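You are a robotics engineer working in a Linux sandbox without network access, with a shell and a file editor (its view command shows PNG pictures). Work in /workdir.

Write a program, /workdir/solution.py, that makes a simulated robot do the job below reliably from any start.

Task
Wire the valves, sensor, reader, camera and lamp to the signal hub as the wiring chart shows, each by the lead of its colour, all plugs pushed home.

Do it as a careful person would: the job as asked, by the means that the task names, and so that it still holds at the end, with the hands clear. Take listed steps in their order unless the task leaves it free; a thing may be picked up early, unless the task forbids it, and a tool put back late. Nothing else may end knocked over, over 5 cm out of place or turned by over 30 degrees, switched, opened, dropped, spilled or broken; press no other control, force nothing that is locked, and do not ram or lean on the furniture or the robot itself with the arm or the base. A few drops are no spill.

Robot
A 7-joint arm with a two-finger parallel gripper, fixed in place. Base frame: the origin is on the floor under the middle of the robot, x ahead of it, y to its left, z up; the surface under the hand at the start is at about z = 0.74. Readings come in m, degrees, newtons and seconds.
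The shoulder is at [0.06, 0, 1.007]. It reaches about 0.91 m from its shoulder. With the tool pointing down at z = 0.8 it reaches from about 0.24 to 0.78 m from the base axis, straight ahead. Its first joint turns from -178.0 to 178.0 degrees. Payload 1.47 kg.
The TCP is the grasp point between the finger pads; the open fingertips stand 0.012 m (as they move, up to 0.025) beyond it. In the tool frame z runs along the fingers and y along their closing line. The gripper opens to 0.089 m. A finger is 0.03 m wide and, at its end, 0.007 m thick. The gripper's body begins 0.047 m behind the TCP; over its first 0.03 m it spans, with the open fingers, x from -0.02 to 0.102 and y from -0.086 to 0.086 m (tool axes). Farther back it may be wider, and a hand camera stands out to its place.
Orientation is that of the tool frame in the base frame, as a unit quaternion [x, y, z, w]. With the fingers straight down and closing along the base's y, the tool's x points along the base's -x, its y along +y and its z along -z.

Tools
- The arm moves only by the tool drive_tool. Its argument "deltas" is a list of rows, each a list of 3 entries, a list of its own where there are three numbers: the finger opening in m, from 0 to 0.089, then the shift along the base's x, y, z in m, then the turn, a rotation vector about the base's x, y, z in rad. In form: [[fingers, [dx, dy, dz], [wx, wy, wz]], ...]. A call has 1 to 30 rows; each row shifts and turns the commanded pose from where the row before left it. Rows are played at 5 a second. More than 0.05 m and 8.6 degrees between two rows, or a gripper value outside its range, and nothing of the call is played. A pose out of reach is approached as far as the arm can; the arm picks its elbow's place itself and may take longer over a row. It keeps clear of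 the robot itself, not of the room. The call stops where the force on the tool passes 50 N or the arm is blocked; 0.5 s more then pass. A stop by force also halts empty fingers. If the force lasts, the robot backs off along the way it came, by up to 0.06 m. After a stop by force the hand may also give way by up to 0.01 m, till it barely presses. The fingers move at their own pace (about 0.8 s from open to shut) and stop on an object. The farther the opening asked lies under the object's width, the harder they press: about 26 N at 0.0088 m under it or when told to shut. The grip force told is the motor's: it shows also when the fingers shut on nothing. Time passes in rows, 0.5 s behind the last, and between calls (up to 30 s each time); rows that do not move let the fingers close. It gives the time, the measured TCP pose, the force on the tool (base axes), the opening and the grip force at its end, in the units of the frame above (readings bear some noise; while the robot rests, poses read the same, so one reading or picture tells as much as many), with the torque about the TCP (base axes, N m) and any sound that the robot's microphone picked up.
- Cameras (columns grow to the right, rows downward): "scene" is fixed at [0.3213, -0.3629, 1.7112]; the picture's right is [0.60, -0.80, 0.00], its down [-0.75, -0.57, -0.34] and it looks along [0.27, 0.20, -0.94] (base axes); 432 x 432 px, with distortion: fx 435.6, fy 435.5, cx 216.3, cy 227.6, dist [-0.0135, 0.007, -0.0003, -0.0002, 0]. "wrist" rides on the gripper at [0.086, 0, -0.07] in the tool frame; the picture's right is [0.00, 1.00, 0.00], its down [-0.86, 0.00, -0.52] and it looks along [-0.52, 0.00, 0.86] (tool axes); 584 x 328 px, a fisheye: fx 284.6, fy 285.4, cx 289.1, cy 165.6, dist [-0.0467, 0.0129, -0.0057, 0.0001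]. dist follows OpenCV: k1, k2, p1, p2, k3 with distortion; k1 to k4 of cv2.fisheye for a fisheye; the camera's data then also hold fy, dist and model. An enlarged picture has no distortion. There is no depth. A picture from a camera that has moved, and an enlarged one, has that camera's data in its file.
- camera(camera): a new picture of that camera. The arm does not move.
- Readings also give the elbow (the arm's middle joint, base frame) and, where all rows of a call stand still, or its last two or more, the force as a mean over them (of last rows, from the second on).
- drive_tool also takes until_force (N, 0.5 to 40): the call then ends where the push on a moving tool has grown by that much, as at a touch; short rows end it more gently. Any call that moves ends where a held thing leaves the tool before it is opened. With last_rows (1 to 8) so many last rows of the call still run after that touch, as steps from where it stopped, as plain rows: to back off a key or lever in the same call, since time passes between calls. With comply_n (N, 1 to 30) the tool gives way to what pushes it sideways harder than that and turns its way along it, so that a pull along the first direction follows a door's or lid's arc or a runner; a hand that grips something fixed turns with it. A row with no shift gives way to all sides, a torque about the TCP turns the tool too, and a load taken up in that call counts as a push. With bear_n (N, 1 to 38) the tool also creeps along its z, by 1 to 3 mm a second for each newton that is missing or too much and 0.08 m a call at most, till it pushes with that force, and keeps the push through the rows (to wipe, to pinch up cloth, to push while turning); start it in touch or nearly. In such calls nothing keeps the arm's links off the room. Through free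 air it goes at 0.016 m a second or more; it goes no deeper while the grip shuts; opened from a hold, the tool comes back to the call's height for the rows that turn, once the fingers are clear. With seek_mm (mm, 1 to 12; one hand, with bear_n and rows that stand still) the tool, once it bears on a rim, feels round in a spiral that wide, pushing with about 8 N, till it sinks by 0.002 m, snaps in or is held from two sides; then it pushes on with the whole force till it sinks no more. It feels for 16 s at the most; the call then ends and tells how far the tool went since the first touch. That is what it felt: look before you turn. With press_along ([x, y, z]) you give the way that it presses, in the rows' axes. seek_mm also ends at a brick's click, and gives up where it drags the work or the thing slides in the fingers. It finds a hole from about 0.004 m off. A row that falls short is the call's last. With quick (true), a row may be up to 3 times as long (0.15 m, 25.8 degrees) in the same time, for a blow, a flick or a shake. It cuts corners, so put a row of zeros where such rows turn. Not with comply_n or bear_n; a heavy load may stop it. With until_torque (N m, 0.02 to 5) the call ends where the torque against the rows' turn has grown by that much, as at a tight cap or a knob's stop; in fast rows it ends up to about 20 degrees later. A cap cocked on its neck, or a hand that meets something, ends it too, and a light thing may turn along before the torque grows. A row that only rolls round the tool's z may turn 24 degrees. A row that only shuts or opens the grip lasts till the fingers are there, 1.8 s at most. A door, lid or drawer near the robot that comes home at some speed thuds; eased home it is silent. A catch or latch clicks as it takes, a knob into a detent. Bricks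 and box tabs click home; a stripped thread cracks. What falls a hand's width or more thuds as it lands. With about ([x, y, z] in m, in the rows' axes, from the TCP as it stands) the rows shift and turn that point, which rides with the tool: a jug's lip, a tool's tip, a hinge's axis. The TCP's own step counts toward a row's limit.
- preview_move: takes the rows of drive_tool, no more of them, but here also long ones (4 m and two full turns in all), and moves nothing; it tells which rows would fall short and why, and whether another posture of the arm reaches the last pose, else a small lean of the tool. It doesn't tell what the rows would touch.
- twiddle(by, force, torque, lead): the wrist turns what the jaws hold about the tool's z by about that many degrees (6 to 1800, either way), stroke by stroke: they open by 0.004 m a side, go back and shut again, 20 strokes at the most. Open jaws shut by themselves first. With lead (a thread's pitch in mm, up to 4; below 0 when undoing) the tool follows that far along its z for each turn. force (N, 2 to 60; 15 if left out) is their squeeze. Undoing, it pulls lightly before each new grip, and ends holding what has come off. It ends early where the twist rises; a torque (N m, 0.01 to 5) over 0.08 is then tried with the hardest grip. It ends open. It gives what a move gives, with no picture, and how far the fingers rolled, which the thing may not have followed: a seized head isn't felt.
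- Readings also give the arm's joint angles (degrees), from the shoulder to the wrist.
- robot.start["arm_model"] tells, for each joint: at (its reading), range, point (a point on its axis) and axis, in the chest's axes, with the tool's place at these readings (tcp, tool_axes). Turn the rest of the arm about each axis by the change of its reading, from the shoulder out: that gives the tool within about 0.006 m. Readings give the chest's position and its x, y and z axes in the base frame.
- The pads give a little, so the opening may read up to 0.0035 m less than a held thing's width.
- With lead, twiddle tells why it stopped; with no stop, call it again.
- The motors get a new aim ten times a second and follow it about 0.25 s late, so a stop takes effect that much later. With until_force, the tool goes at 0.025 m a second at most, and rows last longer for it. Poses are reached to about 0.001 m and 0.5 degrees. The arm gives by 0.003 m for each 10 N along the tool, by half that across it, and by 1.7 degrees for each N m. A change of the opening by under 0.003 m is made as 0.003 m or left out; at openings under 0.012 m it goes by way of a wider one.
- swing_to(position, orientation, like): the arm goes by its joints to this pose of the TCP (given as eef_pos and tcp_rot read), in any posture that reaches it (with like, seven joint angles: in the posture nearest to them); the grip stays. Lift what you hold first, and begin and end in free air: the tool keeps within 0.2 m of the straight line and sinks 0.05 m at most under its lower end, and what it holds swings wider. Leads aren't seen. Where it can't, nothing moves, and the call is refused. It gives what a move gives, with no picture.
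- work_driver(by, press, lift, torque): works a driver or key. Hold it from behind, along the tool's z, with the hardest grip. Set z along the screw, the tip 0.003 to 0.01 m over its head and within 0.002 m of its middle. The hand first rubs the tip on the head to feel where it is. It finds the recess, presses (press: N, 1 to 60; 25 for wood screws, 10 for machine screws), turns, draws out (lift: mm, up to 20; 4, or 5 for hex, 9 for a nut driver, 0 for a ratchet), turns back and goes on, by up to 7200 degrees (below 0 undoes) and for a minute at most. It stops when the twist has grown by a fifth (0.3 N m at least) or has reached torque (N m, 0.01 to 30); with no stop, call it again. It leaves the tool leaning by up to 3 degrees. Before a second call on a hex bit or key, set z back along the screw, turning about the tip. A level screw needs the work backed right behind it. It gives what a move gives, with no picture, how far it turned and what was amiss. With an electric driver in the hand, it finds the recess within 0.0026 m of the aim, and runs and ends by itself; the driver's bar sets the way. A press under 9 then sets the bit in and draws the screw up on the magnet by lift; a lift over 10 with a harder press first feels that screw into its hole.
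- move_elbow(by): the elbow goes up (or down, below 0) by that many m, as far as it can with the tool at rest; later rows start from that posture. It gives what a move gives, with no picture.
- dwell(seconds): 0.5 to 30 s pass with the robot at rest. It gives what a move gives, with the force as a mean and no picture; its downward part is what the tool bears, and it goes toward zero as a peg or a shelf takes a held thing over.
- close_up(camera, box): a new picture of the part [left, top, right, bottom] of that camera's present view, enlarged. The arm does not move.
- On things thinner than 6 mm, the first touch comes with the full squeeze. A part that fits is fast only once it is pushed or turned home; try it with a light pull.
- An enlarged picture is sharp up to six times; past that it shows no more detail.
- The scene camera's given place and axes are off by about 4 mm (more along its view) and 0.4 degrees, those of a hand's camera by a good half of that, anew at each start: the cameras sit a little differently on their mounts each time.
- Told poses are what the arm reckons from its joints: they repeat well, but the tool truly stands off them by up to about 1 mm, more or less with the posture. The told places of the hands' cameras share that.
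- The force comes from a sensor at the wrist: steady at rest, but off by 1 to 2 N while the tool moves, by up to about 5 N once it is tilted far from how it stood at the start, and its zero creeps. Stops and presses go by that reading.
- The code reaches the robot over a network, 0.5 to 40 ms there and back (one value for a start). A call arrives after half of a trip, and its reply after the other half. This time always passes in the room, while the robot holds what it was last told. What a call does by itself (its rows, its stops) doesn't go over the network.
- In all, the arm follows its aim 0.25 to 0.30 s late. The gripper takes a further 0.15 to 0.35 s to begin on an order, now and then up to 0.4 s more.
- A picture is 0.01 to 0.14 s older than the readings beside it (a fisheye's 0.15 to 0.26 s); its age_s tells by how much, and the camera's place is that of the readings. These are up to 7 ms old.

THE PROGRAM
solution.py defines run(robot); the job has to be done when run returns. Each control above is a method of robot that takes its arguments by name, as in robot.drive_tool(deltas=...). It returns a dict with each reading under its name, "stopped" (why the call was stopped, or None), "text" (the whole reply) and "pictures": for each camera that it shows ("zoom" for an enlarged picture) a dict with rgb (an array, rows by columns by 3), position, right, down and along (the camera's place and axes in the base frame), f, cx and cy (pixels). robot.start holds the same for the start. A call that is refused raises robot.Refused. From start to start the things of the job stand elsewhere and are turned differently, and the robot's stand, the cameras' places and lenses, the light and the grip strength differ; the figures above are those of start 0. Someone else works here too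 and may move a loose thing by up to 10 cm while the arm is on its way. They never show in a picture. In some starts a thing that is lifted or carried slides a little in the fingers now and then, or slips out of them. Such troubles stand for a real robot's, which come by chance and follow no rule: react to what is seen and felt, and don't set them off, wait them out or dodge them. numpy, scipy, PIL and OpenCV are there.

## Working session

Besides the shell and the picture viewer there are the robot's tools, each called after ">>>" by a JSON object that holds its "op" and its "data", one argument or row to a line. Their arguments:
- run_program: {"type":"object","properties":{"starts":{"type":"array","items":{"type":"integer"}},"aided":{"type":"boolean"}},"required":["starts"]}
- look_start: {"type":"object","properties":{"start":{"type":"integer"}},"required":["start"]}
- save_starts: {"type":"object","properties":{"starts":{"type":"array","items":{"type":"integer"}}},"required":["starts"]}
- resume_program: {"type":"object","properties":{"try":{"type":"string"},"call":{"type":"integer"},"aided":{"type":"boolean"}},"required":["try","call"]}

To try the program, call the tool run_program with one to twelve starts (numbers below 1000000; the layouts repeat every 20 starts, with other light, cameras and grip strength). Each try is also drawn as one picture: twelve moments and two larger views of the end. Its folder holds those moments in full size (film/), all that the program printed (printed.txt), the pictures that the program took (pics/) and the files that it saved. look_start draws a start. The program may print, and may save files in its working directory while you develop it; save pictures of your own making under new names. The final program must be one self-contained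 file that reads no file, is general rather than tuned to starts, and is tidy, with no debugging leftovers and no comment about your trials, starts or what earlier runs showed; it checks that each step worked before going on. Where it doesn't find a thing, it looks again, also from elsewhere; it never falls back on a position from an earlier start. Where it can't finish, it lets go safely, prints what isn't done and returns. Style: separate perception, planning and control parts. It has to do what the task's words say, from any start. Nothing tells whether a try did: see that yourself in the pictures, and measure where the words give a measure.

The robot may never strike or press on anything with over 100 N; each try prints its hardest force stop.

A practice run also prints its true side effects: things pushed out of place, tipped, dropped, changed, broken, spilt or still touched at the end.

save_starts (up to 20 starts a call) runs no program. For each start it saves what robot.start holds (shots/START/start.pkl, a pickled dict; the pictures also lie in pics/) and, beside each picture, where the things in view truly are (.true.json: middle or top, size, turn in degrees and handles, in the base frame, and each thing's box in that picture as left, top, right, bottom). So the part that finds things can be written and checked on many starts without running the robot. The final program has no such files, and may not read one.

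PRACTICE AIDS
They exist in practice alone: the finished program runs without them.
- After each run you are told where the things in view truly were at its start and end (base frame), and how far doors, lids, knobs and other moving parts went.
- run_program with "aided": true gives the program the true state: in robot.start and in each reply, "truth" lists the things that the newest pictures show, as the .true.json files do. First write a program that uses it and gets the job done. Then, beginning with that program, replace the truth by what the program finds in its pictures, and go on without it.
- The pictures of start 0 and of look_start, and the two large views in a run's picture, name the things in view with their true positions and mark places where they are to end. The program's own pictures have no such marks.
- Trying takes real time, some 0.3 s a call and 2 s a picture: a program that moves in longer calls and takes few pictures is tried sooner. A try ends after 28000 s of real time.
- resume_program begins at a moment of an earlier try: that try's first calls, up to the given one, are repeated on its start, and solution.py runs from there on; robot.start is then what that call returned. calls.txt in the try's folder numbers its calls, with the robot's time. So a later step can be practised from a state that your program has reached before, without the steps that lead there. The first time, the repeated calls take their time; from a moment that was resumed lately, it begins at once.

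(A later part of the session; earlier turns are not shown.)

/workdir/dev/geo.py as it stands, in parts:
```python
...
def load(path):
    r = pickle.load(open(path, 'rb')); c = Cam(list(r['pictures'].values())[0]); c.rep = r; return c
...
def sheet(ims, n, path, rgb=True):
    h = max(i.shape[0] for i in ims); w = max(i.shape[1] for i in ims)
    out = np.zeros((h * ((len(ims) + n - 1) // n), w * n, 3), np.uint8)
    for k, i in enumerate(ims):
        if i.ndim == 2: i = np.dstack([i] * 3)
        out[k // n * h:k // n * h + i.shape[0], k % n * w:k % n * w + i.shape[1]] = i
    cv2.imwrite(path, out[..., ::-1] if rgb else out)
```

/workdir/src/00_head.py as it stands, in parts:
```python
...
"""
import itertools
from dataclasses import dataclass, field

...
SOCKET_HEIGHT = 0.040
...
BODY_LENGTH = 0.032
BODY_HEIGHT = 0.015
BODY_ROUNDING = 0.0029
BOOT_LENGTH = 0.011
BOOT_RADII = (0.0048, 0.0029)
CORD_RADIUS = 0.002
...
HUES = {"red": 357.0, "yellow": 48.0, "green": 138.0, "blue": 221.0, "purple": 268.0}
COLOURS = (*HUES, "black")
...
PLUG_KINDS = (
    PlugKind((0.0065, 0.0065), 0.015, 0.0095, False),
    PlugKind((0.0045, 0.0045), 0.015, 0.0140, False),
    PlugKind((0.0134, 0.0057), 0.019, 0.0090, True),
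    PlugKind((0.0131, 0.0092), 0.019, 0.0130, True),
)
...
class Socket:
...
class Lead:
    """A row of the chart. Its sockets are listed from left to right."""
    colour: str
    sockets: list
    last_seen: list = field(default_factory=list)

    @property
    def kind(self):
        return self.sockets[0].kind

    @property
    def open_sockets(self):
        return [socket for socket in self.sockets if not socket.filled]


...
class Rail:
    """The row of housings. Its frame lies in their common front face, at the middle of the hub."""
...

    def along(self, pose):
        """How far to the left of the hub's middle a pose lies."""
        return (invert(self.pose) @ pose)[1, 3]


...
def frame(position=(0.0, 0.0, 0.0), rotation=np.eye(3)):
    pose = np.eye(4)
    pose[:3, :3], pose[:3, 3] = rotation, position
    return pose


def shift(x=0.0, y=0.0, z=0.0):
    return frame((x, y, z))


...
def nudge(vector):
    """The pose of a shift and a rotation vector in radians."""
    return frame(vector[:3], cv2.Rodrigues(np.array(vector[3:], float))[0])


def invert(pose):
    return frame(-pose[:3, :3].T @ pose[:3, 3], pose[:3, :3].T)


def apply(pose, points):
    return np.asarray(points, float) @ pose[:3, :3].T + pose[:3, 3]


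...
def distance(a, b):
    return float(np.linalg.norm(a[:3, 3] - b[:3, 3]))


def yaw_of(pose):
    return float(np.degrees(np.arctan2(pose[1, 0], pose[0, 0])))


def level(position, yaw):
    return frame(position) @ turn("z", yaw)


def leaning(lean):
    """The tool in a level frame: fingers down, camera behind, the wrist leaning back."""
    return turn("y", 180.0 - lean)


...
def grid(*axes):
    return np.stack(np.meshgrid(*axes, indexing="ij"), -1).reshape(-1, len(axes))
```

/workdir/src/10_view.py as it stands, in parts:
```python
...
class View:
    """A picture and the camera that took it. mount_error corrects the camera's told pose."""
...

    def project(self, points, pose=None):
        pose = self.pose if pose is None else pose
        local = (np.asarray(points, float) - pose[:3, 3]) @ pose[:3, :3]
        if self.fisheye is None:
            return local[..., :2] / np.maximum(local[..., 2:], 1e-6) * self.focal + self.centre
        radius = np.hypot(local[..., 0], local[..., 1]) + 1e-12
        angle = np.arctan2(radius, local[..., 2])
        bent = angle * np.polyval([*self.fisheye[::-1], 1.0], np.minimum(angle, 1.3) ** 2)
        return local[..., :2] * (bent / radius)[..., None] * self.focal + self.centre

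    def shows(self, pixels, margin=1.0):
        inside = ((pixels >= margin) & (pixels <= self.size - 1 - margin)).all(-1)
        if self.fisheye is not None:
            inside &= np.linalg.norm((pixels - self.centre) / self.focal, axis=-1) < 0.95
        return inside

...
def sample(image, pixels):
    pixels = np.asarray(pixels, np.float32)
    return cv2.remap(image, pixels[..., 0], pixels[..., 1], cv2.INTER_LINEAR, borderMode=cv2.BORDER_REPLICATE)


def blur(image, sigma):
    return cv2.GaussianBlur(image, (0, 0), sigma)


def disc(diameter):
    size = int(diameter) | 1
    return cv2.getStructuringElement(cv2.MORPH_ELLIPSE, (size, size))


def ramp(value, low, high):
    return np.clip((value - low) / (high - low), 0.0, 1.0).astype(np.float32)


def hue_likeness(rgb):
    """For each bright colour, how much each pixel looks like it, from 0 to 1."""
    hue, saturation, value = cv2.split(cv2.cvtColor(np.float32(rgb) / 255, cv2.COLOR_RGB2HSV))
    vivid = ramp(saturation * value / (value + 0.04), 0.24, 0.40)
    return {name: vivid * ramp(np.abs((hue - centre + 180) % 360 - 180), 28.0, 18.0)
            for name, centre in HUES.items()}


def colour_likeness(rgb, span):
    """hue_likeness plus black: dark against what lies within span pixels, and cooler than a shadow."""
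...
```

View /workdir/dev/a.png

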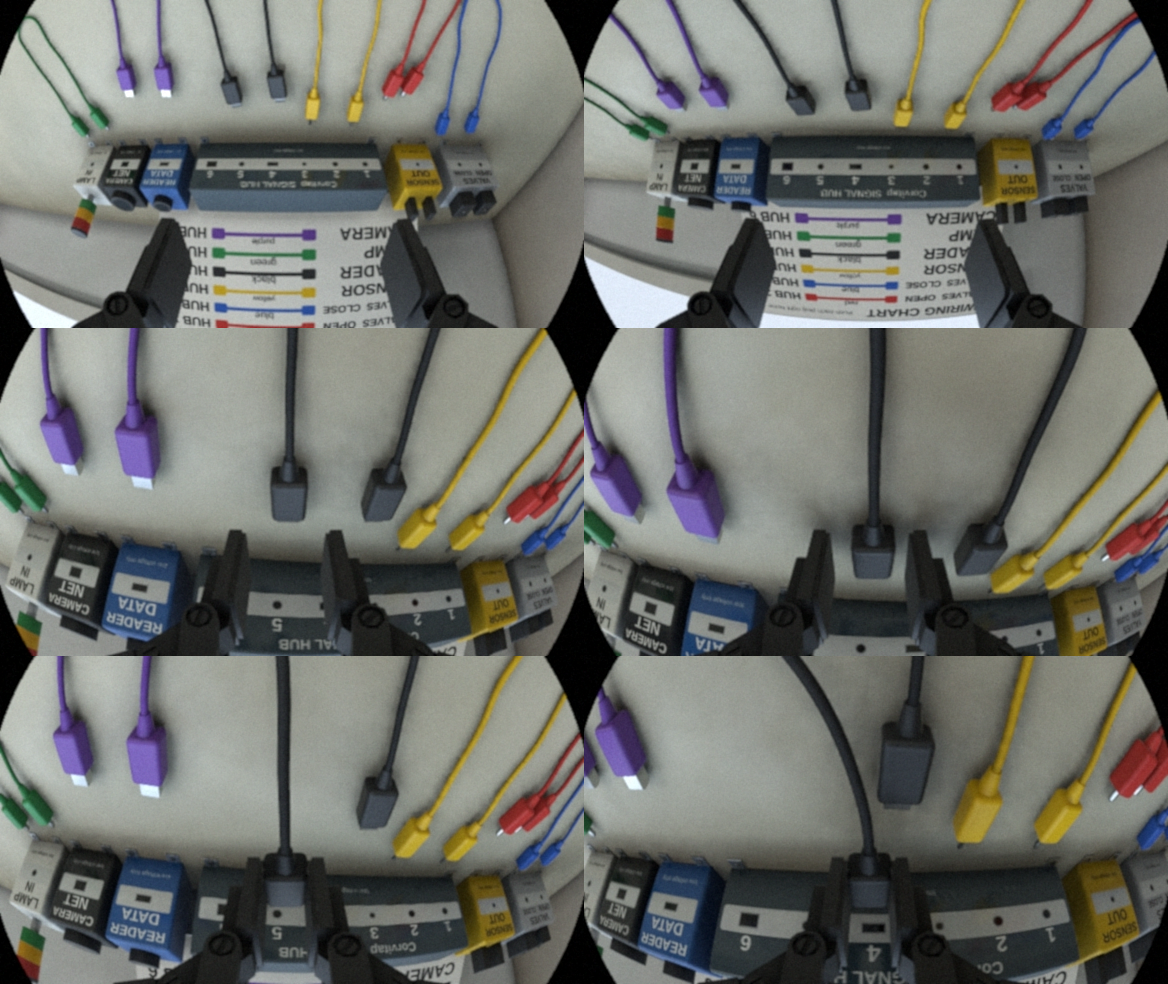

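View /workdir/dev/b.png

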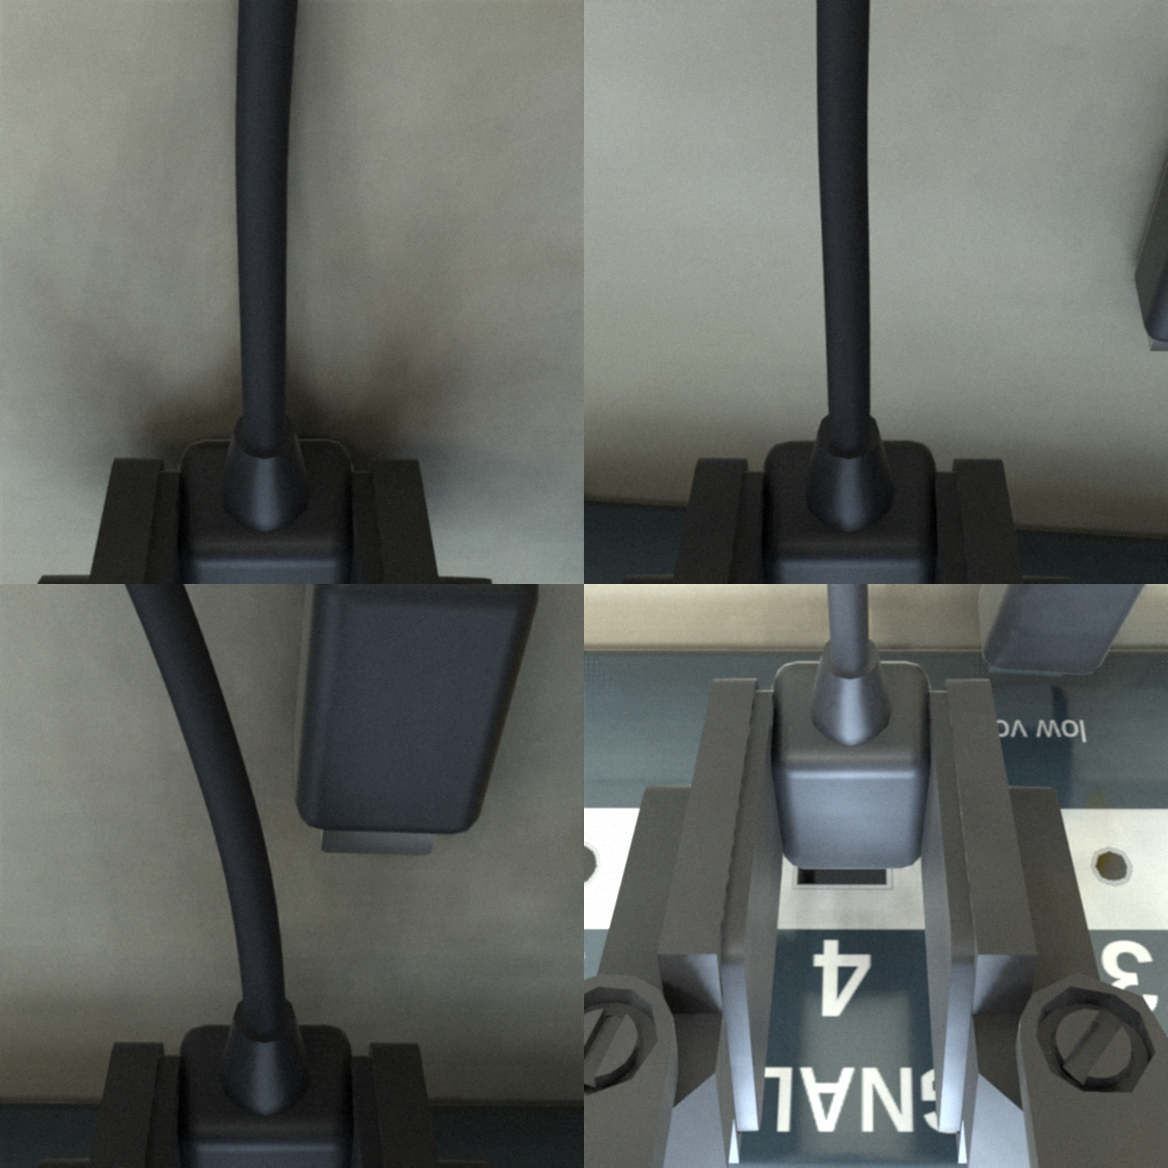

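```bash
cd /workdir; cat > src/40_plugs.py <<'EOF'
# ======================================================================================
# Perception: the plugs
# ======================================================================================

MAP_STEP = 0.001
FINGERS_ROW = 0.62
ON_TABLE = (0.004, 0.004, 0.002, 4.0, 4.0, 10.0)
IN_HAND = (0.002, 0.0005, 0.002, 1.0, 5.0, 1.0)
IN_SOCKET = (0.004, 0.001, 0.0004, 1.0, 1.0, 1.0)


@functools.cache
def plug_parts(width):
    """A plug's body, boot and first bit of cord, each as points whose convex hull it is."""
    a, b = grid(*[np.linspace(0, np.pi / 2, 6)] * 2).T
    corner = BODY_ROUNDING * np.stack([np.cos(a) * np.cos(b), np.cos(a) * np.sin(b), np.sin(a)], -1)
    half = np.array([BODY_LENGTH, width, BODY_HEIGHT]) / 2
    body = (grid(*[(-1, 1)] * 3)[:, None] * (half - BODY_ROUNDING + corner)).reshape(-1, 3) - [half[0], 0, 0]
    angles = np.linspace(0, 2 * np.pi, 24, endpoint=False)

    def ring(back, radius):
        return np.stack([np.full_like(angles, -back), radius * np.cos(angles), radius * np.sin(angles)], -1)

    end = BODY_LENGTH + BOOT_LENGTH
    boot = np.vstack([ring(BODY_LENGTH, BOOT_RADII[0]), ring(end, BOOT_RADII[1])])
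    return body, boot, np.vstack([ring(end, CORD_RADIUS), ring(end + 0.008, CORD_RADIUS)])


class TableMap:
    """A view laid flat on the table, at the height of a lying plug's axis, and the colours in it."""

    def __init__(self, view, rail):
        self.view, self.rail = view, rail
        self.plane = rail.pose @ shift(z=BODY_HEIGHT / 2 - SOCKET_HEIGHT)
        self.camera = (invert(self.plane) @ view.pose)[:3, 3]
        self.corner = np.array([self.camera[1] + 0.35, 0.08])
        across, ahead = (self.corner[i] - np.arange(0, size, MAP_STEP) for i, size in enumerate((0.7, 0.52)))
        y, x = np.meshgrid(across, ahead)
        pixels = view.project(apply(self.plane, np.stack([x, y, np.zeros_like(x)], -1)))
        low, high = rail.ends
        self.seen = view.shows(pixels) & ~((x > -0.005) & (y > low - 0.01) & (y < high + 0.01))
        self.rgb = sample(view.rgb, pixels)
        self.likeness = {name: like * self.seen for name, like in colour_likeness(self.rgb, 0.06 / MAP_STEP).items()}

    def cells(self, points):
        """Where in the map points show, as (column, row)."""
        local = apply(invert(self.plane), points)
        flat = self.camera + (local - self.camera) * self.camera[2] / (self.camera[2] - local[..., 2:])
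        return (self.corner - flat[..., [1, 0]]) / MAP_STEP

    def pose_at(self, cell, yaw):
        y, x = self.corner - np.asarray(cell) * MAP_STEP
        return self.plane @ level((x, y, 0.0), yaw)

    def pattern(self, cell, yaw, width, radius=42):
        """Weights for a plug with its body's middle at a cell: positive on it, negative around it."""
        pose = self.pose_at(cell, yaw) @ shift(BODY_LENGTH / 2)
        body, boot, cord = masks = np.zeros((3, 2 * radius + 1, 2 * radius + 1), np.uint8)
        for mask, part in zip(masks, plug_parts(width)):
            corners = np.int32(16 * (self.cells(apply(pose, part)) - cell + radius))
            cv2.fillConvexPoly(mask, cv2.convexHull(corners), 1, shift=4)
        whole = body | boot | cord
        inside = cv2.erode(whole, disc(3)) * (1.0 + 2.0 * (1 - body))
        around = cv2.dilate(body | boot, disc(11)) & ~cv2.dilate(whole, disc(3))
        return np.float32(inside / inside.sum() - around / around.sum())

    def find_plugs(self, colour, width):
        """The loose plugs of a colour, the clearest first."""
        like = self.likeness[colour]
        labels, count = ndimage.label(cv2.morphologyEx(np.uint8(like > 0.4), cv2.MORPH_OPEN, disc(9)))
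        padded = np.pad(like, 60)
        found = []
        for rows, columns in ndimage.find_objects(labels):
            if max(rows.stop - rows.start, columns.stop - columns.start) > 110:
                continue
            middle = np.array([columns.start + columns.stop, rows.start + rows.stop]) // 2
            patch = padded[rows.start + 8:rows.stop + 112, columns.start + 8:columns.stop + 112]
            yaws = np.arange(-180, 180, 6)
            scores = np.array([cv2.matchTemplate(patch, self.pattern(middle, yaw, width), cv2.TM_CCORR) for yaw in yaws])
            best = scores.max(0)
            for row, column in np.argwhere((best == cv2.dilate(best, disc(11))) & (best > 0.45)):
                cell = (columns.start - 10 + column, rows.start - 10 + row)
                found.append((best[row, column], self.pose_at(cell, yaws[scores[:, row, column].argmax()])))
        plugs = []
        for score, pose in sorted(found, key=lambda entry: -entry[0]):
            if all(distance(pose, other) > 0.013 for _, other in plugs):
                plugs.append((score, pose))
        return [(score, pose @ shift(BODY_LENGTH / 2)) for score, pose in plugs]


def outline(view, pose, width):
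    """Points of the plug, in its own frame, that lie on its outline in a view, and the normals there."""
    parts = plug_parts(width)
    flats = [np.float32(view.project(apply(pose, part))) for part in parts]
    hulls = [cv2.convexHull(flat, returnPoints=False)[:, 0] for flat in flats]
    spacing = 0.0007 * view.scale(pose)
    points, normals = [], []
    for i in (0, 1):
        ring = np.append(hulls[i], hulls[i][0])
        lengths = np.append(0, np.cumsum(np.linalg.norm(np.diff(flats[i][ring], axis=0), axis=1)))
        marks = np.arange(0, lengths[-1], spacing)
        spots, pixels = (np.stack([np.interp(marks, lengths, axis) for axis in data[ring].T], -1)
                         for data in (parts[i], flats[i]))
        tangents = np.roll(pixels, -1, 0) - np.roll(pixels, 1, 0)
        clear = [all(cv2.pointPolygonTest(flats[j][hulls[j]], tuple(pixel), True) < -spacing
                     for j in range(3) if j != i) for pixel in pixels]
        points.append(spots[clear])
        normals.append((tangents[:, ::-1] * [1, -1] / np.linalg.norm(tangents, axis=1)[:, None])[clear])
    return np.vstack(points), np.vstack(normals)


def find_edges(view, colour, pixels, normals, reach):
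    """Along each normal, the strongest edge within reach pixels at which the colour ends, and its strength."""
    steps = np.arange(-np.ceil(reach) - 3, np.ceil(reach) + 3.1, 0.5)
    profiles = sample(view.smooth, pixels[:, None] + normals[:, None] * steps[:, None])
    slope = np.gradient(np.sqrt(profiles), axis=1)[:, 6:-6]
    size = np.linalg.norm(slope, axis=2)
    if colour in HUES:
        like = hue_likeness(profiles)[colour]
        strength = size * np.clip(like[:, :-12] - like[:, 12:], 0.05, 1.0)
    else:
        strength = size * np.where(slope.sum(2) > 0, 1.0, 0.5)
    best = np.clip(strength.argmax(1), 1, size.shape[1] - 2)
    before, peak, after = (size[np.arange(len(best)), best + i] for i in (-1, 0, 1))
    between = np.clip((after - before) / np.maximum(4 * peak - 2 * (before + after), 1e-6), -1, 1)
    offsets = steps[6:-6][best] + 0.5 * between
    return pixels + normals * offsets[:, None], strength.max(1) * view.shows(pixels)


def fit_plug(views, guess, colour, width, spread, start=np.zeros(6)):
    """The plug's pose that fits its outline in the views, and the share of the outline that is borne out.
    spread tells how far from the guess it may be, along and about its own axes."""
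    sigmas = np.array([*spread[:3], *np.radians(spread[3:])])
    change = np.array(start, float)
    for reach in (0.003, 0.002, 0.0012, 0.0008, 0.0005, 0.0005):
        pose = guess @ nudge(change)
        slopes, misses, trust = [], [], []
        for view in views:
            points, normals = outline(view, pose, width)
            scale = view.scale(pose)
            pixels = view.project(apply(pose, points))
            edges, strength = find_edges(view, colour, pixels, normals, max(reach * scale, 1.5))
            moved = [view.project(apply(guess @ nudge(change + 1e-5 * axis), points)) for axis in np.eye(6)]
            slopes.append((((moved - pixels) * normals).sum(-1) / (1e-5 * scale)).T)
            misses.append(((edges - pixels) * normals).sum(-1) / scale)
            trust.append(ramp(strength, 0.03, 0.2))
        slopes, misses, trust = map(np.concatenate, (slopes, misses, trust))
        step = np.zeros(6)
        for _ in range(6):
            tolerance = 0.3 * reach
            weights = trust / (1 + ((misses - slopes @ step) / tolerance) ** 2) / (3 * tolerance) ** 2
            normal = slopes.T @ (slopes * weights[:, None]) + np.diag(sigmas ** -2)
            step = np.linalg.solve(normal, slopes.T @ (weights * misses) - change / sigmas ** 2)
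        change += step
    return guess @ nudge(change), float(np.mean(trust * (np.abs(misses - slopes @ step) < 0.00025)))


EOF
python - <<'EOF'
import re
p='/workdir/src/00_head.py'; s=open(p).read()
s=s.replace("import itertools\n","import functools\nimport itertools\n")
s=s.replace('''    def along(self, pose):''','''    @property
    def ends(self):
        places = [self.along(socket.pose) for socket in self.sockets]
        return min(places) - 0.035, max(places) + 0.035

    def along(self, pose):''')
open(p,'w').write(s)
p='/workdir/src/10_view.py'; s=open(p).read()
s=s.replace('''    def project(self, points, pose=None):''','''    @functools.cached_property
    def smooth(self):
        return blur(self.rgb, 1.0)

    def scale(self, pose):
        """Pixels to a metre at a place."""
        return self.focal[0] / distance(self.pose, pose)

    def project(self, points, pose=None):''')
open(p,'w').write(s)
EOF
cat > dev/lib.py <<'EOF'
import sys,time,pickle,glob,json
exec(''.join(open(f).read() for f in sorted(glob.glob('/workdir/src/[0-8]*.py'))))
np.set_printoptions(precision=3, suppress=True, linewidth=180)
from geo import sheet
def P(p): return list(pickle.load(open(p,'rb'))['pictures'].values())[0]
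def show(p):
    e=Rotation.from_matrix(p[:3,:3]).as_euler('ZYX',degrees=True); return f'({p[0,3]*1e3:.1f},{p[1,3]*1e3:.1f},{p[2,3]*1e3:.1f} y{e[0]:.1f} p{e[1]:.1f} r{e[2]:.1f})'
OFF=[.1,.06,.02,-.02,-.06,-.1]; DEV=[.297,.253,.178,-.17,-.238,-.306]
def mkrail(y,x=.709,yaw=0):
    f=level((x,y,.78),yaw); return Rail(f,[Socket(f@shift(y=o),PLUG_KINDS[0]) for o in OFF],[Socket(f@shift(y=o),PLUG_KINDS[0]) for o in DEV])
W=dict(red=.015,yellow=.015,green=.015,blue=.015,purple=.019,black=.019)
def draw(view,poses,im=None):
    im=np.clip(view.rgb,0,255).astype(np.uint8) if im is None else im
    for pose,w in poses:
        pts,_=outline(view,pose,w)
        for u in view.project(apply(pose,pts)): cv2.circle(im,(int(u[0]*16),int(u[1]*16)),12,(255,0,255),-1,cv2.LINE_AA,4)
    return im
EOF
cat > dev/t2.py <<'EOF'
from lib import *
ims=[]
for s in range(20):
    st=pickle.load(open(f'../shots/{s}/start.pkl','rb')); v=View(st['pictures']['wrist'])
    tr=json.load(open(glob.glob(f'../shots/{s}/pics/*wrist*.true.json')[0]))['things']
    rail=mkrail(-0.04); rail.devices[0].pose[1,3]+=.15; rail.devices[-1].pose[1,3]-=.15
    t=time.time(); m=TableMap(v,rail); out=[]
    im=np.clip(m.rgb,0,255).astype(np.uint8)
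    for c in COLOURS:
        T=[x for x in tr if x['name']==c+' plug']
        o=c+f'[{len(T)}]'
        for sc,p in m.find_plugs(c,W[c]):
            d=[(np.hypot(*(np.array(x['centre'][:2])-apply(p,[-.017,0,0])[:2]))*1e3,(x['yaw']+90-yaw_of(p)+180)%360-180) for x in T]
            o+=f' {sc:.2f}'+('(%.0f,%.0f)'%min(d) if d else '')
            a,b=m.cells(apply(p,[[-.032,0,0],[0.008,0,0]])).astype(int); cv2.arrowedLine(im,tuple(a),tuple(b),(255,255,255),1)
        out.append(o)
    print(s,round(time.time()-t,1),' | '.join(out)); ims.append(im[40:340])
sheet(ims[:10],2,'a.png'); sheet(ims[10:],2,'b.png')
EOF
cd dev; python t2.py
```

```text
0 2.3 red[2] 0.85(4,1) 0.83(4,1) | yellow[2] 0.97(3,-3) 0.97(4,3) | green[2] 0.59(10,-3) 0.49(6,-153) | blue[2] 0.97(6,2) 0.97(5,2) | purple[0] 0.76 0.75 | black[2] 0.95(2,2) 0.95(5,2)
1 2.3 red[2] 0.98(2,-1) 0.97(2,-1) | yellow[2] 0.97(1,2) 0.96(0,2) | green[2] | blue[2] 0.95(2,-2) 0.94(2,-2) | purple[0] 0.77 | black[2] 0.89(2,-3) 0.78(2,-3) 0.61(448,111) 0.57(48,105)
2 2.9 red[2] 0.97(4,-3) 0.96(3,3) | yellow[2] 0.98(3,0) 0.98(4,0) | green[2] 0.87(2,2) 0.57(3,2) 0.56(20,-160) | blue[2] 0.98(4,-1) 0.92(4,-1) | purple[0] 0.89 0.85 | black[2] 0.99(3,1) 0.98(4,1) 0.56(165,-137) 0.55(250,97) 0.55(228,-29) 0.50(194,-11)
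3 3.0 red[2] 0.96(1,-1) 0.96(1,-1) | yellow[2] 0.96(2,0) 0.93(3,0) | green[2] | blue[2] 0.96(2,-3) 0.95(2,-3) | purple[0] 0.72 0.57 0.57 | black[2] 0.94(2,1) 0.71(2,0) 0.66(435,-59) 0.64(40,132) 0.52(29,-66) 0.47(15,36)
4 1.6 red[2] 0.95(7,2) 0.94(7,4) | yellow[2] 0.92(10,-3) 0.58(132,-93) 0.57(118,93) 0.54(191,159) 0.52(160,-15) | green[2] | blue[2] 0.75(3,5) 0.73(3,5) 0.65(13,-169) | purple[0] | black[2] 0.69(695,-72)
5 2.6 red[2] 0.98(2,-1) 0.98(1,-1) | yellow[2] 0.96(3,2) 0.94(3,2) | green[2] | blue[2] 0.92(2,2) 0.91(2,2) | purple[0] 0.72 0.68 | black[2] 0.76(71,115) 0.75(2,1) 0.74(3,1) 0.68(439,-89)
6 2.8 red[2] 0.86(7,2) 0.86(7,1) | yellow[2] 0.93(9,-1) 0.93(9,-1) 0.55(138,-85) 0.54(119,101) | green[2] | blue[2] 0.95(8,1) 0.90(6,-2) | purple[0] 0.55 | black[2] 0.57(498,-32) 0.55(471,-122) 0.54(20,-104) 0.48(555,-158) 0.46(152,-86)
7 3.5 red[2] 0.94(5,1) 0.92(4,-2) | yellow[2] 0.99(5,2) 0.97(6,2) | green[2] | blue[2] 0.96(2,1) 0.96(4,0) | purple[0] 0.78 0.76 | black[2] 0.93(4,3) 0.89(6,-3) 0.73(397,-99) 0.71(54,111) 0.52(176,-165) 0.46(136,9) 0.45(143,9)
8 1.6 red[2] 0.83(0,0) 0.83(1,1) | yellow[2] 0.96(2,2) 0.94(1,2) | green[2] | blue[2] 0.83(2,3) 0.82(2,0) | purple[0] | black[2] 0.71(83,97) 0.65(4,1) 0.46(657,-95)
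9 3.2 red[2] 0.79(10,-3) 0.59(27,-7) 0.47(15,131) | yellow[2] 0.89(7,5) 0.88(4,-1) 0.53(29,5) 0.53(61,-1) 0.51(180,173) 0.49(98,179) 0.48(161,-175) 0.48(150,-1) 0.48(141,5) 0.48(174,-169) 0.48(163,179) 0.48(189,-169) 0.47(123,-1) | green[2] 0.57(5,9) 0.54(7,9) 0.52(10,-171) 0.51(10,-165) | blue[2] | purple[0] 0.60 0.59 0.56 | black[2] 0.71(134,123) 0.56(341,115) 0.56(324,-47) 0.51(2,-3) 0.50(1,1)
10 2.2 red[2] | yellow[2] 0.90(5,1) 0.84(7,1) 0.48(26,1) 0.46(59,-179) | green[2] 0.82(4,-2) 0.80(4,-2) | blue[2] | purple[0] 0.85 0.82 | black[2] 0.92(3,2) 0.91(4,2) 0.67(91,98) 0.61(402,-130)
11 3.8 red[2] 0.99(5,-1) 0.98(4,-2) | yellow[2] 0.98(8,3) 0.98(8,-3) 0.59(135,-87) 0.55(118,93) | green[2] 0.70(2,1) 0.69(1,7) | blue[2] 0.96(7,0) 0.94(7,2) | purple[0] 0.77 0.73 | black[2] 0.96(6,-1) 0.95(5,-1) 0.55(265,125) 0.53(105,-43) 0.52(127,107)
12 3.0 red[2] 0.97(4,1) 0.93(3,1) | yellow[2] 0.95(3,4) 0.94(3,-2) | green[2] 0.72(5,3) 0.69(4,2) | blue[2] 0.94(4,0) 0.48(5,0) | purple[0] 0.74 | black[2] 0.89(1,3) 0.86(2,3) 0.59(107,141) 0.59(120,105) 0.55(299,-123) 0.54(316,-75)
13 2.9 red[2] | yellow[2] 0.92(5,-3) | green[2] 0.82(2,-2) 0.81(1,-2) | blue[2] | purple[0] 0.83 0.81 | black[2] 0.91(3,-2) 0.91(3,-2) 0.62(86,94) 0.57(461,94) 0.54(441,136)
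14 3.0 red[2] 0.96(4,-3) 0.94(3,-3) | yellow[2] 0.98(1,2) 0.87(5,-4) | green[2] 0.93(2,-1) 0.92(3,3) | blue[2] | purple[0] 0.93 0.92 | black[2] 0.98(1,3) 0.97(2,3) 0.61(138,-135) 0.56(250,147) 0.54(268,111) 0.51(159,-9) 0.51(106,111) 0.48(117,105)
15 3.2 red[2] | yellow[2] 0.93(5,-3) 0.67(13,-21) 0.66(8,153) | green[2] 0.65(0,1) 0.65(1,1) 0.63(13,-173) 0.62(12,-179) | blue[2] | purple[0] 0.68 0.67 | black[2] 0.83(5,-2) 0.83(3,-2) 0.58(322,82) 0.56(173,-164) 0.54(311,130) 0.52(169,-116) 0.47(307,-128)
16 1.7 red[2] | yellow[2] | green[2] 0.73(6,5) 0.70(7,5) | blue[2] | purple[0] 0.80 0.79 | black[2] 0.92(3,-2) 0.92(5,-2) 0.47(472,46)
17 2.9 red[2] | yellow[2] 0.88(3,-2) 0.86(9,-2) | green[2] 0.79(4,-2) 0.77(4,-2) | blue[2] | purple[0] 0.82 0.77 | black[2] 0.93(1,2) 0.64(37,-112) 0.62(426,20) 0.62(2,2) 0.59(71,-52) 0.58(386,-70) 0.56(403,-136) 0.54(450,20) 0.53(86,-52) 0.53(59,-46) 0.53(438,20) 0.53(464,14) 0.46(484,14)
18 3.7 red[2] 0.95(5,-2) 0.94(5,-2) | yellow[2] 0.98(5,3) 0.95(6,3) | green[2] 0.76(1,6) | blue[2] 0.99(5,-2) 0.98(5,-2) | purple[0] 0.79 0.79 | black[2] 0.98(5,0) 0.98(6,0) 0.64(355,-138) 0.63(92,114) 0.59(371,-66)
19 2.5 red[2] 0.97(1,2) 0.96(0,2) | yellow[2] 0.99(1,-1) 0.98(2,-3) | green[2] 0.73(5,8) 0.71(5,8) | blue[2] 0.99(2,1) 0.99(2,1) | purple[0] 0.79 0.77 | black[2] 0.97(0,0) 0.97(1,1)
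```

View /workdir/dev/a.png

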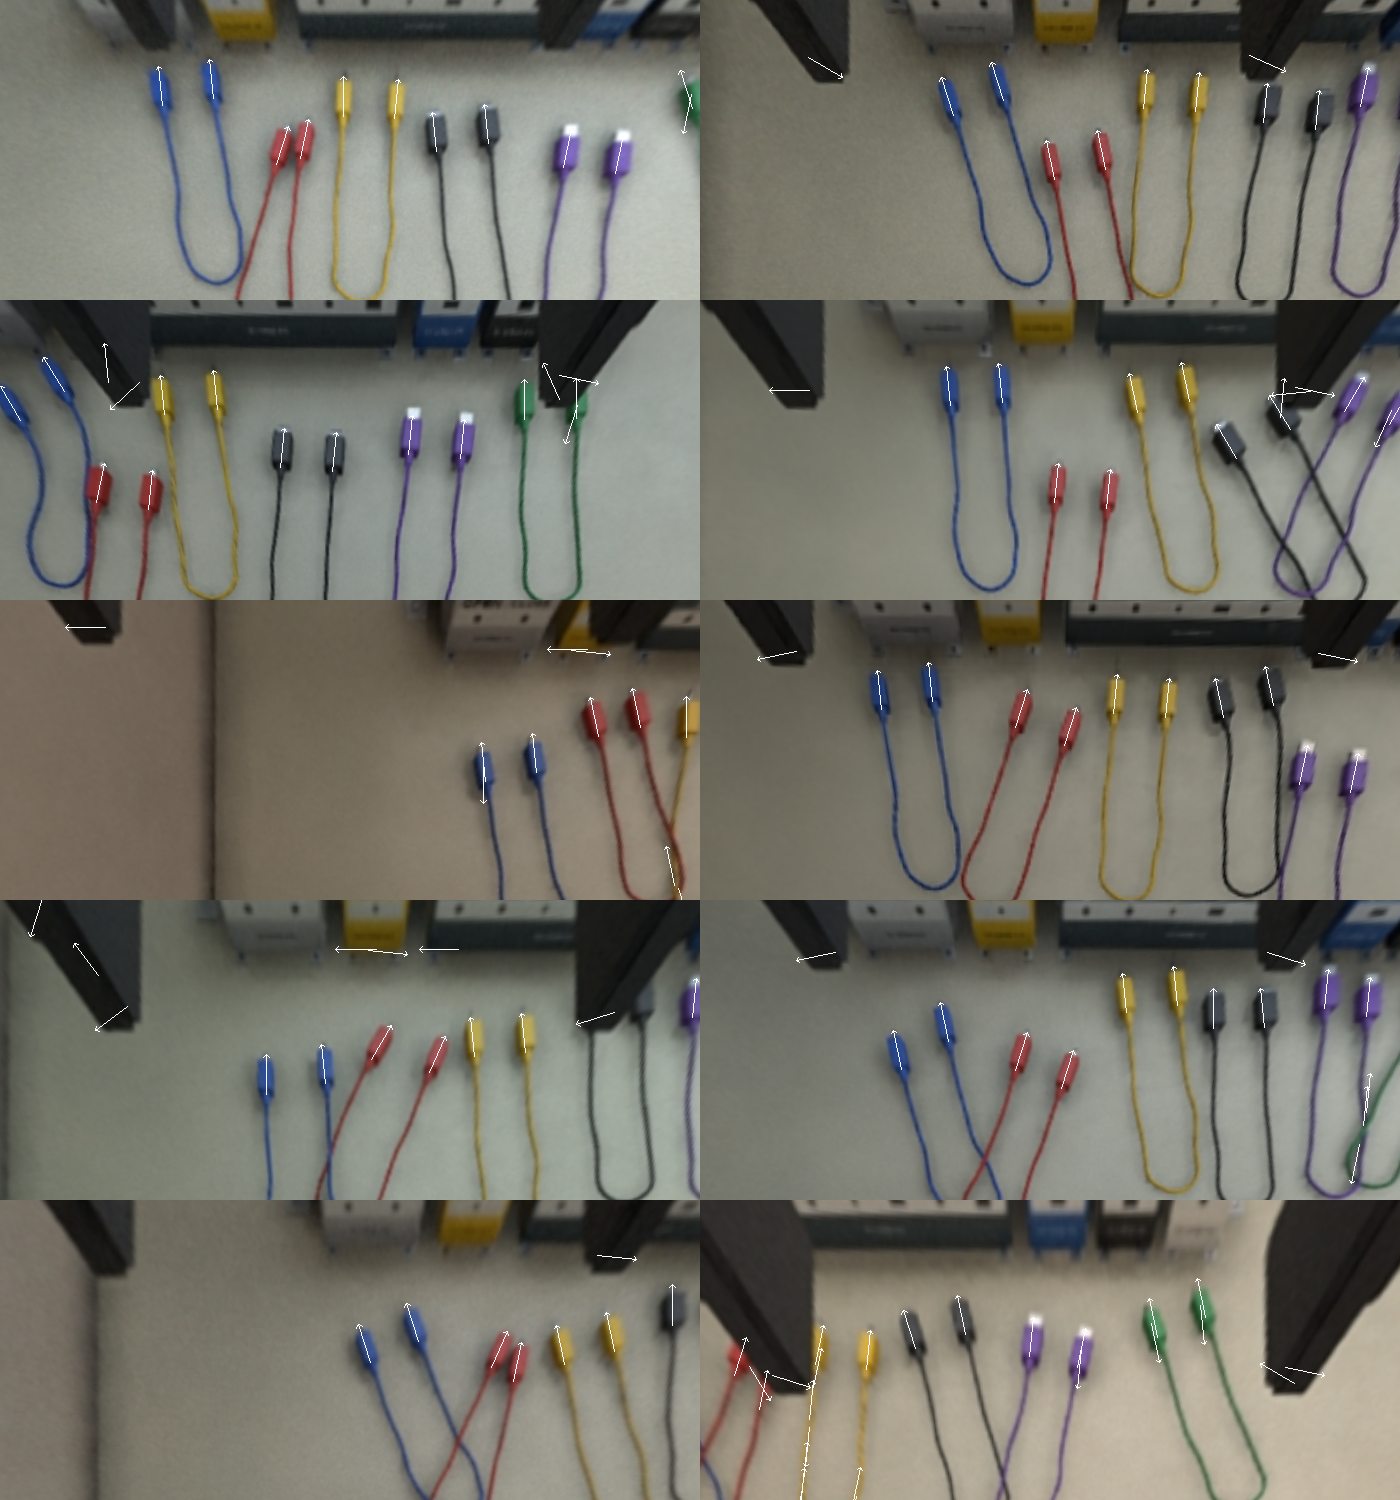

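```bash
cd /workdir; python - <<'EOF'
p='/workdir/src/40_plugs.py'; s=open(p).read()
s=s.replace('''        self.seen = view.shows(pixels) & ~((x > -0.005) & (y > low - 0.01) & (y < high + 0.01))
        self.rgb = sample(view.rgb, pixels)
''','''        housings = (x > -0.007) & (y > low - 0.03) & (y < high + 0.03)
        rise = (pixels[..., 1] - view.centre[1]) / view.focal[1]
        self.seen = view.shows(pixels) & ~housings & (rise < FINGERS_RISE)
        rgb = sample(view.rgb, pixels)
        table = np.median(rgb[self.seen], axis=0) + 1
        self.rgb = rgb * (table.mean() / table)
''').replace("FINGERS_ROW = 0.62","FINGERS_RISE = 0.11")
open(p,'w').write(s)
EOF
cd dev; python t2.py | cut -c1-330
cat > t3.py <<'EOF'
from lib import *
D='../runs/003_start0/'; M=np.array([1.4,-2.3,-3.1,3.9,2.7,-2.2])/1e3
rail=mkrail(-.095,.7093,.12); ims=[]
for n,c in dict(yel='yellow',bla='black',pur='purple',blu='blue').items():
    for k in range(4):
        w=View(P(D+f'{n}{k}w.pkl'),M); z=View(P(D+f'{n}{k}.pkl'),M)
        m=TableMap(w,rail); f=m.find_plugs(c,W[c]); fz=TableMap(z,rail).find_plugs(c,W[c])
        f=[x for x in f if z.shows(z.project(x[1][:3,3]),80)]
        if not f: print(n,k,'none'); continue
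        t=time.time(); p,q=fit_plug([z],f[0][1],c,W[c],ON_TABLE); 
        print(n,k,'%.2f'%f[0][0],show(f[0][1]),'->',show(p),'%.2f'%q,'%.2fs'%(time.time()-t),[('%.2f'%s,show(x)) for s,x in fz])
        ims.append(cv2.resize(draw(z,[(p,W[c])]),(400,400),interpolation=cv2.INTER_AREA))
    p,q=fit_plug([View(P(D+f'{n}{k}.pkl'),M) for k in range(4)],p,c,W[c],ON_TABLE); print('  all',show(p),q)
sheet(ims,4,'a.png')
EOF
python t3.py
```

```text
0 2.3 red[2] 0.85(4,1) 0.83(4,1) | yellow[2] 0.72(4,3) 0.70(15,-3) | green[2] 0.55(12,-9) 0.46(8,159) | blue[2] 0.58(17,-4) 0.48(30,2) | purple[0] 0.81 0.81 | black[2] 0.94(2,2) 0.94(4,2)
1 1.3 red[2] 0.96(2,-1) 0.94(2,-1) | yellow[2] | green[2] | blue[2] | purple[0] | black[2] 0.67(13,3) 0.50(25,-3)
2 1.0 red[2] 0.97(4,-3) 0.96(3,3) | yellow[2] | green[2] | blue[2] | purple[0] 0.57 0.53 0.49 | black[2] 0.89(8,1) 0.82(8,1)
3 1.1 red[2] 0.94(1,-1) 0.94(1,-1) | yellow[2] | green[2] | blue[2] | purple[0] | black[2] 0.49(19,-5) 0.45(30,151)
4 0.8 red[2] 0.83(6,2) 0.83(5,4) | yellow[2] 0.86(9,3) | green[2] | blue[2] 0.93(6,-1) 0.93(7,-1) | purple[0] | black[2]
5 1.1 red[2] 0.89(2,-1) 0.52(1,-1) 0.50(13,-1) | yellow[2] 0.50(34,2) 0.45(40,2) | green[2] | blue[2] | purple[0] 0.87 0.81 | black[2] 0.48(26,1)
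6 0.6 red[2] | yellow[2] | green[2] | blue[2] 0.77(10,1) 0.58(28,-2) 0.55(7,-2) | purple[0] | black[2]
7 1.8 red[2] 0.92(5,1) 0.90(3,-2) | yellow[2] 0.45(34,2) | green[2] | blue[2] 0.98(4,1) 0.97(5,0) | purple[0] 0.60 0.52 | black[2] 0.80(10,-3) 0.76(7,-3) 0.58(175,-165) 0.52(139,15)
8 1.2 red[2] 0.79(3,0) 0.78(1,1) | yellow[2] 0.85(1,2) 0.84(1,2) | green[2] | blue[2] 0.94(2,0) 0.68(4,3) | purple[0] | black[2] 0.48(3,-5)
9 0.2 red[2] | yellow[2] | green[2] | blue[2] | purple[0] | black[2]
10 1.1 red[2] | yellow[2] 0.69(16,1) 0.63(18,1) | green[2] 0.80(4,-2) 0.58(4,-2) | blue[2] | purple[0] | black[2] 0.98(3,2) 0.96(3,2)
11 1.6 red[2] | yellow[2] 0.97(8,3) 0.95(10,-3) | green[2] 0.71(2,1) 0.70(1,7) | blue[2] 0.98(8,0) 0.96(7,-4) | purple[0] | black[2] 0.96(5,-1) 0.96(7,-1)
12 0.9 red[2] 0.67(7,1) 0.48(3,1) 0.47(25,1) | yellow[2] | green[2] 0.70(5,3) 0.68(4,2) | blue[2] | purple[0] | black[2]
13 1.1 red[2] | yellow[2] 0.82(9,3) | green[2] 0.83(2,-2) 0.72(1,-2) | blue[2] | purple[0] 0.91 0.89 | black[2] 0.96(3,-2) 0.92(4,-2)
14 1.0 red[2] 0.97(4,-3) 0.95(3,-3) | yellow[2] | green[2] 0.88(2,-1) 0.87(4,3) | blue[2] | purple[0] | black[2]
15 0.3 red[2] | yellow[2] | green[2] | blue[2] | purple[0] | black[2]
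16 0.2 red[2] | yellow[2] | green[2] | blue[2] | purple[0] | black[2]
17 0.2 red[2] | yellow[2] | green[2] | blue[2] | purple[0] | black[2]
18 1.8 red[2] 0.97(5,-2) 0.97(5,-2) | yellow[2] 0.96(8,3) 0.89(9,3) | green[2] 0.69(3,6) 0.57(9,168) | blue[2] 0.63(23,-2) 0.61(20,-2) | purple[0] 0.85 0.84 | black[2] 0.99(5,0) 0.98(6,0)
19 2.0 red[2] 0.95(1,2) 0.93(0,2) | yellow[2] 0.99(2,-1) 0.97(2,-3) | green[2] 0.72(5,8) 0.70(5,8) | blue[2] 1.00(2,1) 1.00(2,1) | purple[0] 0.88 0.85 | black[2] 0.99(0,0) 0.97(1,1)
yel 0 0.99 (657.2,-65.2,747.5 y0.1 p0.0 r0.0) -> (657.7,-66.0,745.9 y-2.7 p0.1 r0.8) 0.89 0.05s [('0.97', '(657.2,-64.2,747.5 y0.1 p0.0 r0.0)')]
yel 1 0.98 (657.2,-63.8,747.5 y0.1 p0.0 r0.0) -> (658.1,-64.9,747.0 y-2.6 p-1.7 r0.7) 0.92 0.05s [('0.97', '(658.2,-66.4,747.5 y-5.9 p0.0 r0.0)')]
yel 2 0.96 (658.2,-68.2,747.5 y-5.9 p0.0 r0.0) -> (658.1,-66.7,747.4 y-3.3 p0.7 r-0.7) 0.98 0.05s [('0.97', '(659.2,-68.3,747.5 y-5.9 p0.0 r0.0)'), ('0.51', '(606.0,-71.7,747.5 y-161.9 p0.0 r0.0)')]
yel 3 0.97 (657.2,-65.3,747.5 y0.1 p0.0 r0.0) -> (657.6,-66.7,747.6 y-2.3 p0.2 r-1.7) 0.87 0.05s [('0.96', '(658.2,-65.3,747.5 y0.1 p0.0 r0.0)'), ('0.68', '(663.8,-24.6,747.5 y-11.9 p0.0 r0.0)'), ('0.53', '(619.5,-24.7,747.5 y-167.9 p0.0 r0.0)')]
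  all (657.5,-66.3,747.8 y-3.3 p0.8 r-0.7) 0.6124372482299805
bla 0 0.94 (632.3,-155.7,747.5 y6.1 p0.0 r0.0) -> (634.4,-155.3,745.0 y7.6 p-1.8 r-0.6) 0.92 0.04s [('0.96', '(633.3,-155.7,747.5 y6.1 p0.0 r0.0)')]
bla 1 0.93 (631.3,-156.5,747.5 y6.1 p0.0 r0.0) -> (634.9,-156.4,746.0 y7.3 p0.1 r-1.6) 0.97 0.04s [('0.95', '(631.3,-156.6,747.5 y6.1 p0.0 r0.0)')]
bla 2 0.86 (633.1,-152.2,747.5 y12.1 p0.0 r0.0) -> (632.6,-154.6,748.6 y5.7 p2.4 r-2.5) 0.78 0.05s [('0.82', '(634.1,-153.2,747.5 y12.1 p0.0 r0.0)'), ('0.45', '(580.7,-99.1,747.5 y156.1 p0.0 r0.0)')]
bla 3 0.80 (632.1,-152.3,747.5 y12.1 p0.0 r0.0) -> (633.2,-154.8,748.0 y9.2 p-0.1 r-3.4) 0.83 0.04s [('0.84', '(633.1,-153.3,747.5 y12.1 p0.0 r0.0)'), ('0.66', '(628.3,-109.7,747.5 y0.1 p0.0 r0.0)')]
  all (633.5,-155.8,747.5 y7.5 p0.8 r-4.1) 0.5445623993873596
pur 0 0.98 (606.5,-237.5,747.5 y-5.9 p0.0 r0.0) -> (608.0,-237.3,746.1 y-6.2 p-0.7 r-0.9) 0.86 0.05s [('0.99', '(608.5,-237.5,747.5 y-5.9 p0.0 r0.0)')]
pur 1 0.93 (605.5,-237.5,747.5 y-5.9 p0.0 r0.0) -> (608.2,-237.4,746.8 y-6.4 p-2.4 r-0.1) 0.95 0.08s [('0.92', '(603.5,-236.5,747.5 y-5.9 p0.0 r0.0)')]
pur 2 0.93 (607.5,-237.7,747.5 y-5.9 p0.0 r0.0) -> (607.8,-238.0,747.3 y-6.1 p-0.0 r-0.3) 0.96 0.05s [('0.99', '(607.5,-237.7,747.5 y-5.9 p0.0 r0.0)')]
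pur 3 0.94 (607.5,-239.0,747.5 y-5.9 p0.0 r0.0) -> (607.3,-238.2,747.8 y-5.5 p-0.3 r-0.4) 0.98 0.05s [('0.99', '(607.5,-239.0,747.5 y-5.9 p0.0 r0.0)')]
  all (607.2,-237.3,748.1 y-6.2 p0.6 r1.7) 0.7974240183830261
blu 0 1.00 (676.8,117.9,747.5 y6.1 p0.0 r0.0) -> (677.3,120.1,746.6 y7.5 p-0.1 r-0.9) 0.84 0.05s [('0.99', '(677.8,119.0,747.5 y6.1 p0.0 r0.0)')]
blu 1 0.97 (673.8,119.0,747.5 y6.1 p0.0 r0.0) -> (677.5,120.9,746.0 y7.6 p-2.3 r0.4) 0.99 0.05s [('0.94', '(675.8,120.2,747.5 y6.1 p0.0 r0.0)'), ('0.66', '(625.9,120.1,747.5 y174.1 p0.0 r0.0)')]
blu 2 0.98 (677.8,119.2,747.5 y6.1 p0.0 r0.0) -> (677.5,119.3,747.1 y7.2 p0.4 r-1.0) 1.00 0.06s [('0.98', '(677.8,119.1,747.5 y6.1 p0.0 r0.0)'), ('0.52', '(629.0,104.3,747.5 y-149.9 p0.0 r0.0)'), ('0.47', '(621.5,174.2,747.5 y162.1 p0.0 r0.0)')]
blu 3 0.96 (677.8,118.2,747.5 y6.1 p0.0 r0.0) -> (677.1,119.4,747.8 y7.9 p0.0 r-1.0) 0.99 0.06s [('0.99', '(677.8,117.2,747.5 y6.1 p0.0 r0.0)'), ('0.71', '(671.8,164.5,747.5 y0.1 p0.0 r0.0)')]
  all (676.7,120.3,748.2 y7.2 p0.6 r1.8) 0.6465377807617188
```

```bash
cd /workdir/dev; cat > t4.py <<'EOF'
from lib import *
M=np.array([1.4,-2.3,-3.1,3.9,2.7,-2.2])/1e3
st=pickle.load(open('../shots/0/start.pkl','rb')); T0=frame(st['eef_pos'],Rotation.from_quat(st['tcp_rot']).as_matrix()); mount=invert(T0)@View(st['pictures']['wrist']).told
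ims=[]
for f in sorted(glob.glob('../runs/00[678]*/held*.pkl')+glob.glob('../runs/00[678]*/in.pkl')):
    z=View(P(f),M); tool=z.told@invert(mount)
    guess=tool@invert(leaning(20))@shift(.026,0,-.0235)
    for d in (0,-.003,.003):
        p,q=fit_plug([z],guess,'black',.019,IN_HAND,[0,0,d,0,0,0]); print(f,show(tool@invert(leaning(20))),show(invert(guess)@p),'%.2f'%q)
    p,q=fit_plug([z],guess,'black',.019,IN_HAND)
    ims.append(draw(z,[(p,.019)]))
sheet(ims,3,'a.png')
EOF
python t4.py
```

```text
../runs/006_start0/held.pkl (653.5,-115.6,795.1 y0.2 p-0.3 r-0.1) (2.5,0.7,-1.3 y-0.1 p-0.5 r-0.4) 0.93
../runs/006_start0/held.pkl (653.5,-115.6,795.1 y0.2 p-0.3 r-0.1) (2.5,0.7,-1.3 y-0.1 p-0.5 r-0.4) 0.93
../runs/006_start0/held.pkl (653.5,-115.6,795.1 y0.2 p-0.3 r-0.1) (2.4,0.4,3.2 y-0.9 p-11.2 r-0.1) 0.70
../runs/006_start0/held_b.pkl (669.6,-111.7,803.5 y0.0 p0.3 r0.2) (2.7,0.6,0.7 y-0.5 p-5.3 r-0.2) 0.78
../runs/006_start0/held_b.pkl (669.6,-111.7,803.5 y0.0 p0.3 r0.2) (2.7,0.6,0.7 y-0.4 p-5.3 r-0.2) 0.79
../runs/006_start0/held_b.pkl (669.6,-111.7,803.5 y0.0 p0.3 r0.2) (2.7,0.6,0.7 y-0.4 p-5.3 r-0.2) 0.78
../runs/006_start0/in.pkl (677.1,-112.7,804.1 y-0.3 p0.2 r0.1) (2.3,0.7,-1.7 y-0.2 p1.0 r-0.2) 0.95
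../runs/006_start0/in.pkl (677.1,-112.7,804.1 y-0.3 p0.2 r0.1) (2.3,0.7,-1.7 y-0.2 p1.0 r-0.2) 0.95
../runs/006_start0/in.pkl (677.1,-112.7,804.1 y-0.3 p0.2 r0.1) (2.3,0.7,-1.7 y-0.2 p0.8 r-0.2) 0.94
../runs/007_start0/in.pkl (684.0,-113.3,803.7 y-0.2 p0.3 r-0.0) (2.4,0.7,-1.7 y-0.2 p0.6 r-0.2) 0.96
../runs/007_start0/in.pkl (684.0,-113.3,803.7 y-0.2 p0.3 r-0.0) (2.4,0.7,-1.7 y-0.2 p0.6 r-0.2) 0.97
../runs/007_start0/in.pkl (684.0,-113.3,803.7 y-0.2 p0.3 r-0.0) (2.7,0.5,1.8 y-0.5 p-8.0 r-0.2) 0.76
../runs/008_start0/held.pkl (670.2,-111.6,802.6 y-0.1 p-0.1 r-0.1) (2.7,0.6,1.2 y-0.5 p-6.4 r-0.2) 0.77
../runs/008_start0/held.pkl (670.2,-111.6,802.6 y-0.1 p-0.1 r-0.1) (2.5,0.7,-1.3 y-0.2 p-0.5 r-0.3) 0.92
../runs/008_start0/held.pkl (670.2,-111.6,802.6 y-0.1 p-0.1 r-0.1) (2.7,0.6,1.2 y-0.5 p-6.4 r-0.2) 0.78
```

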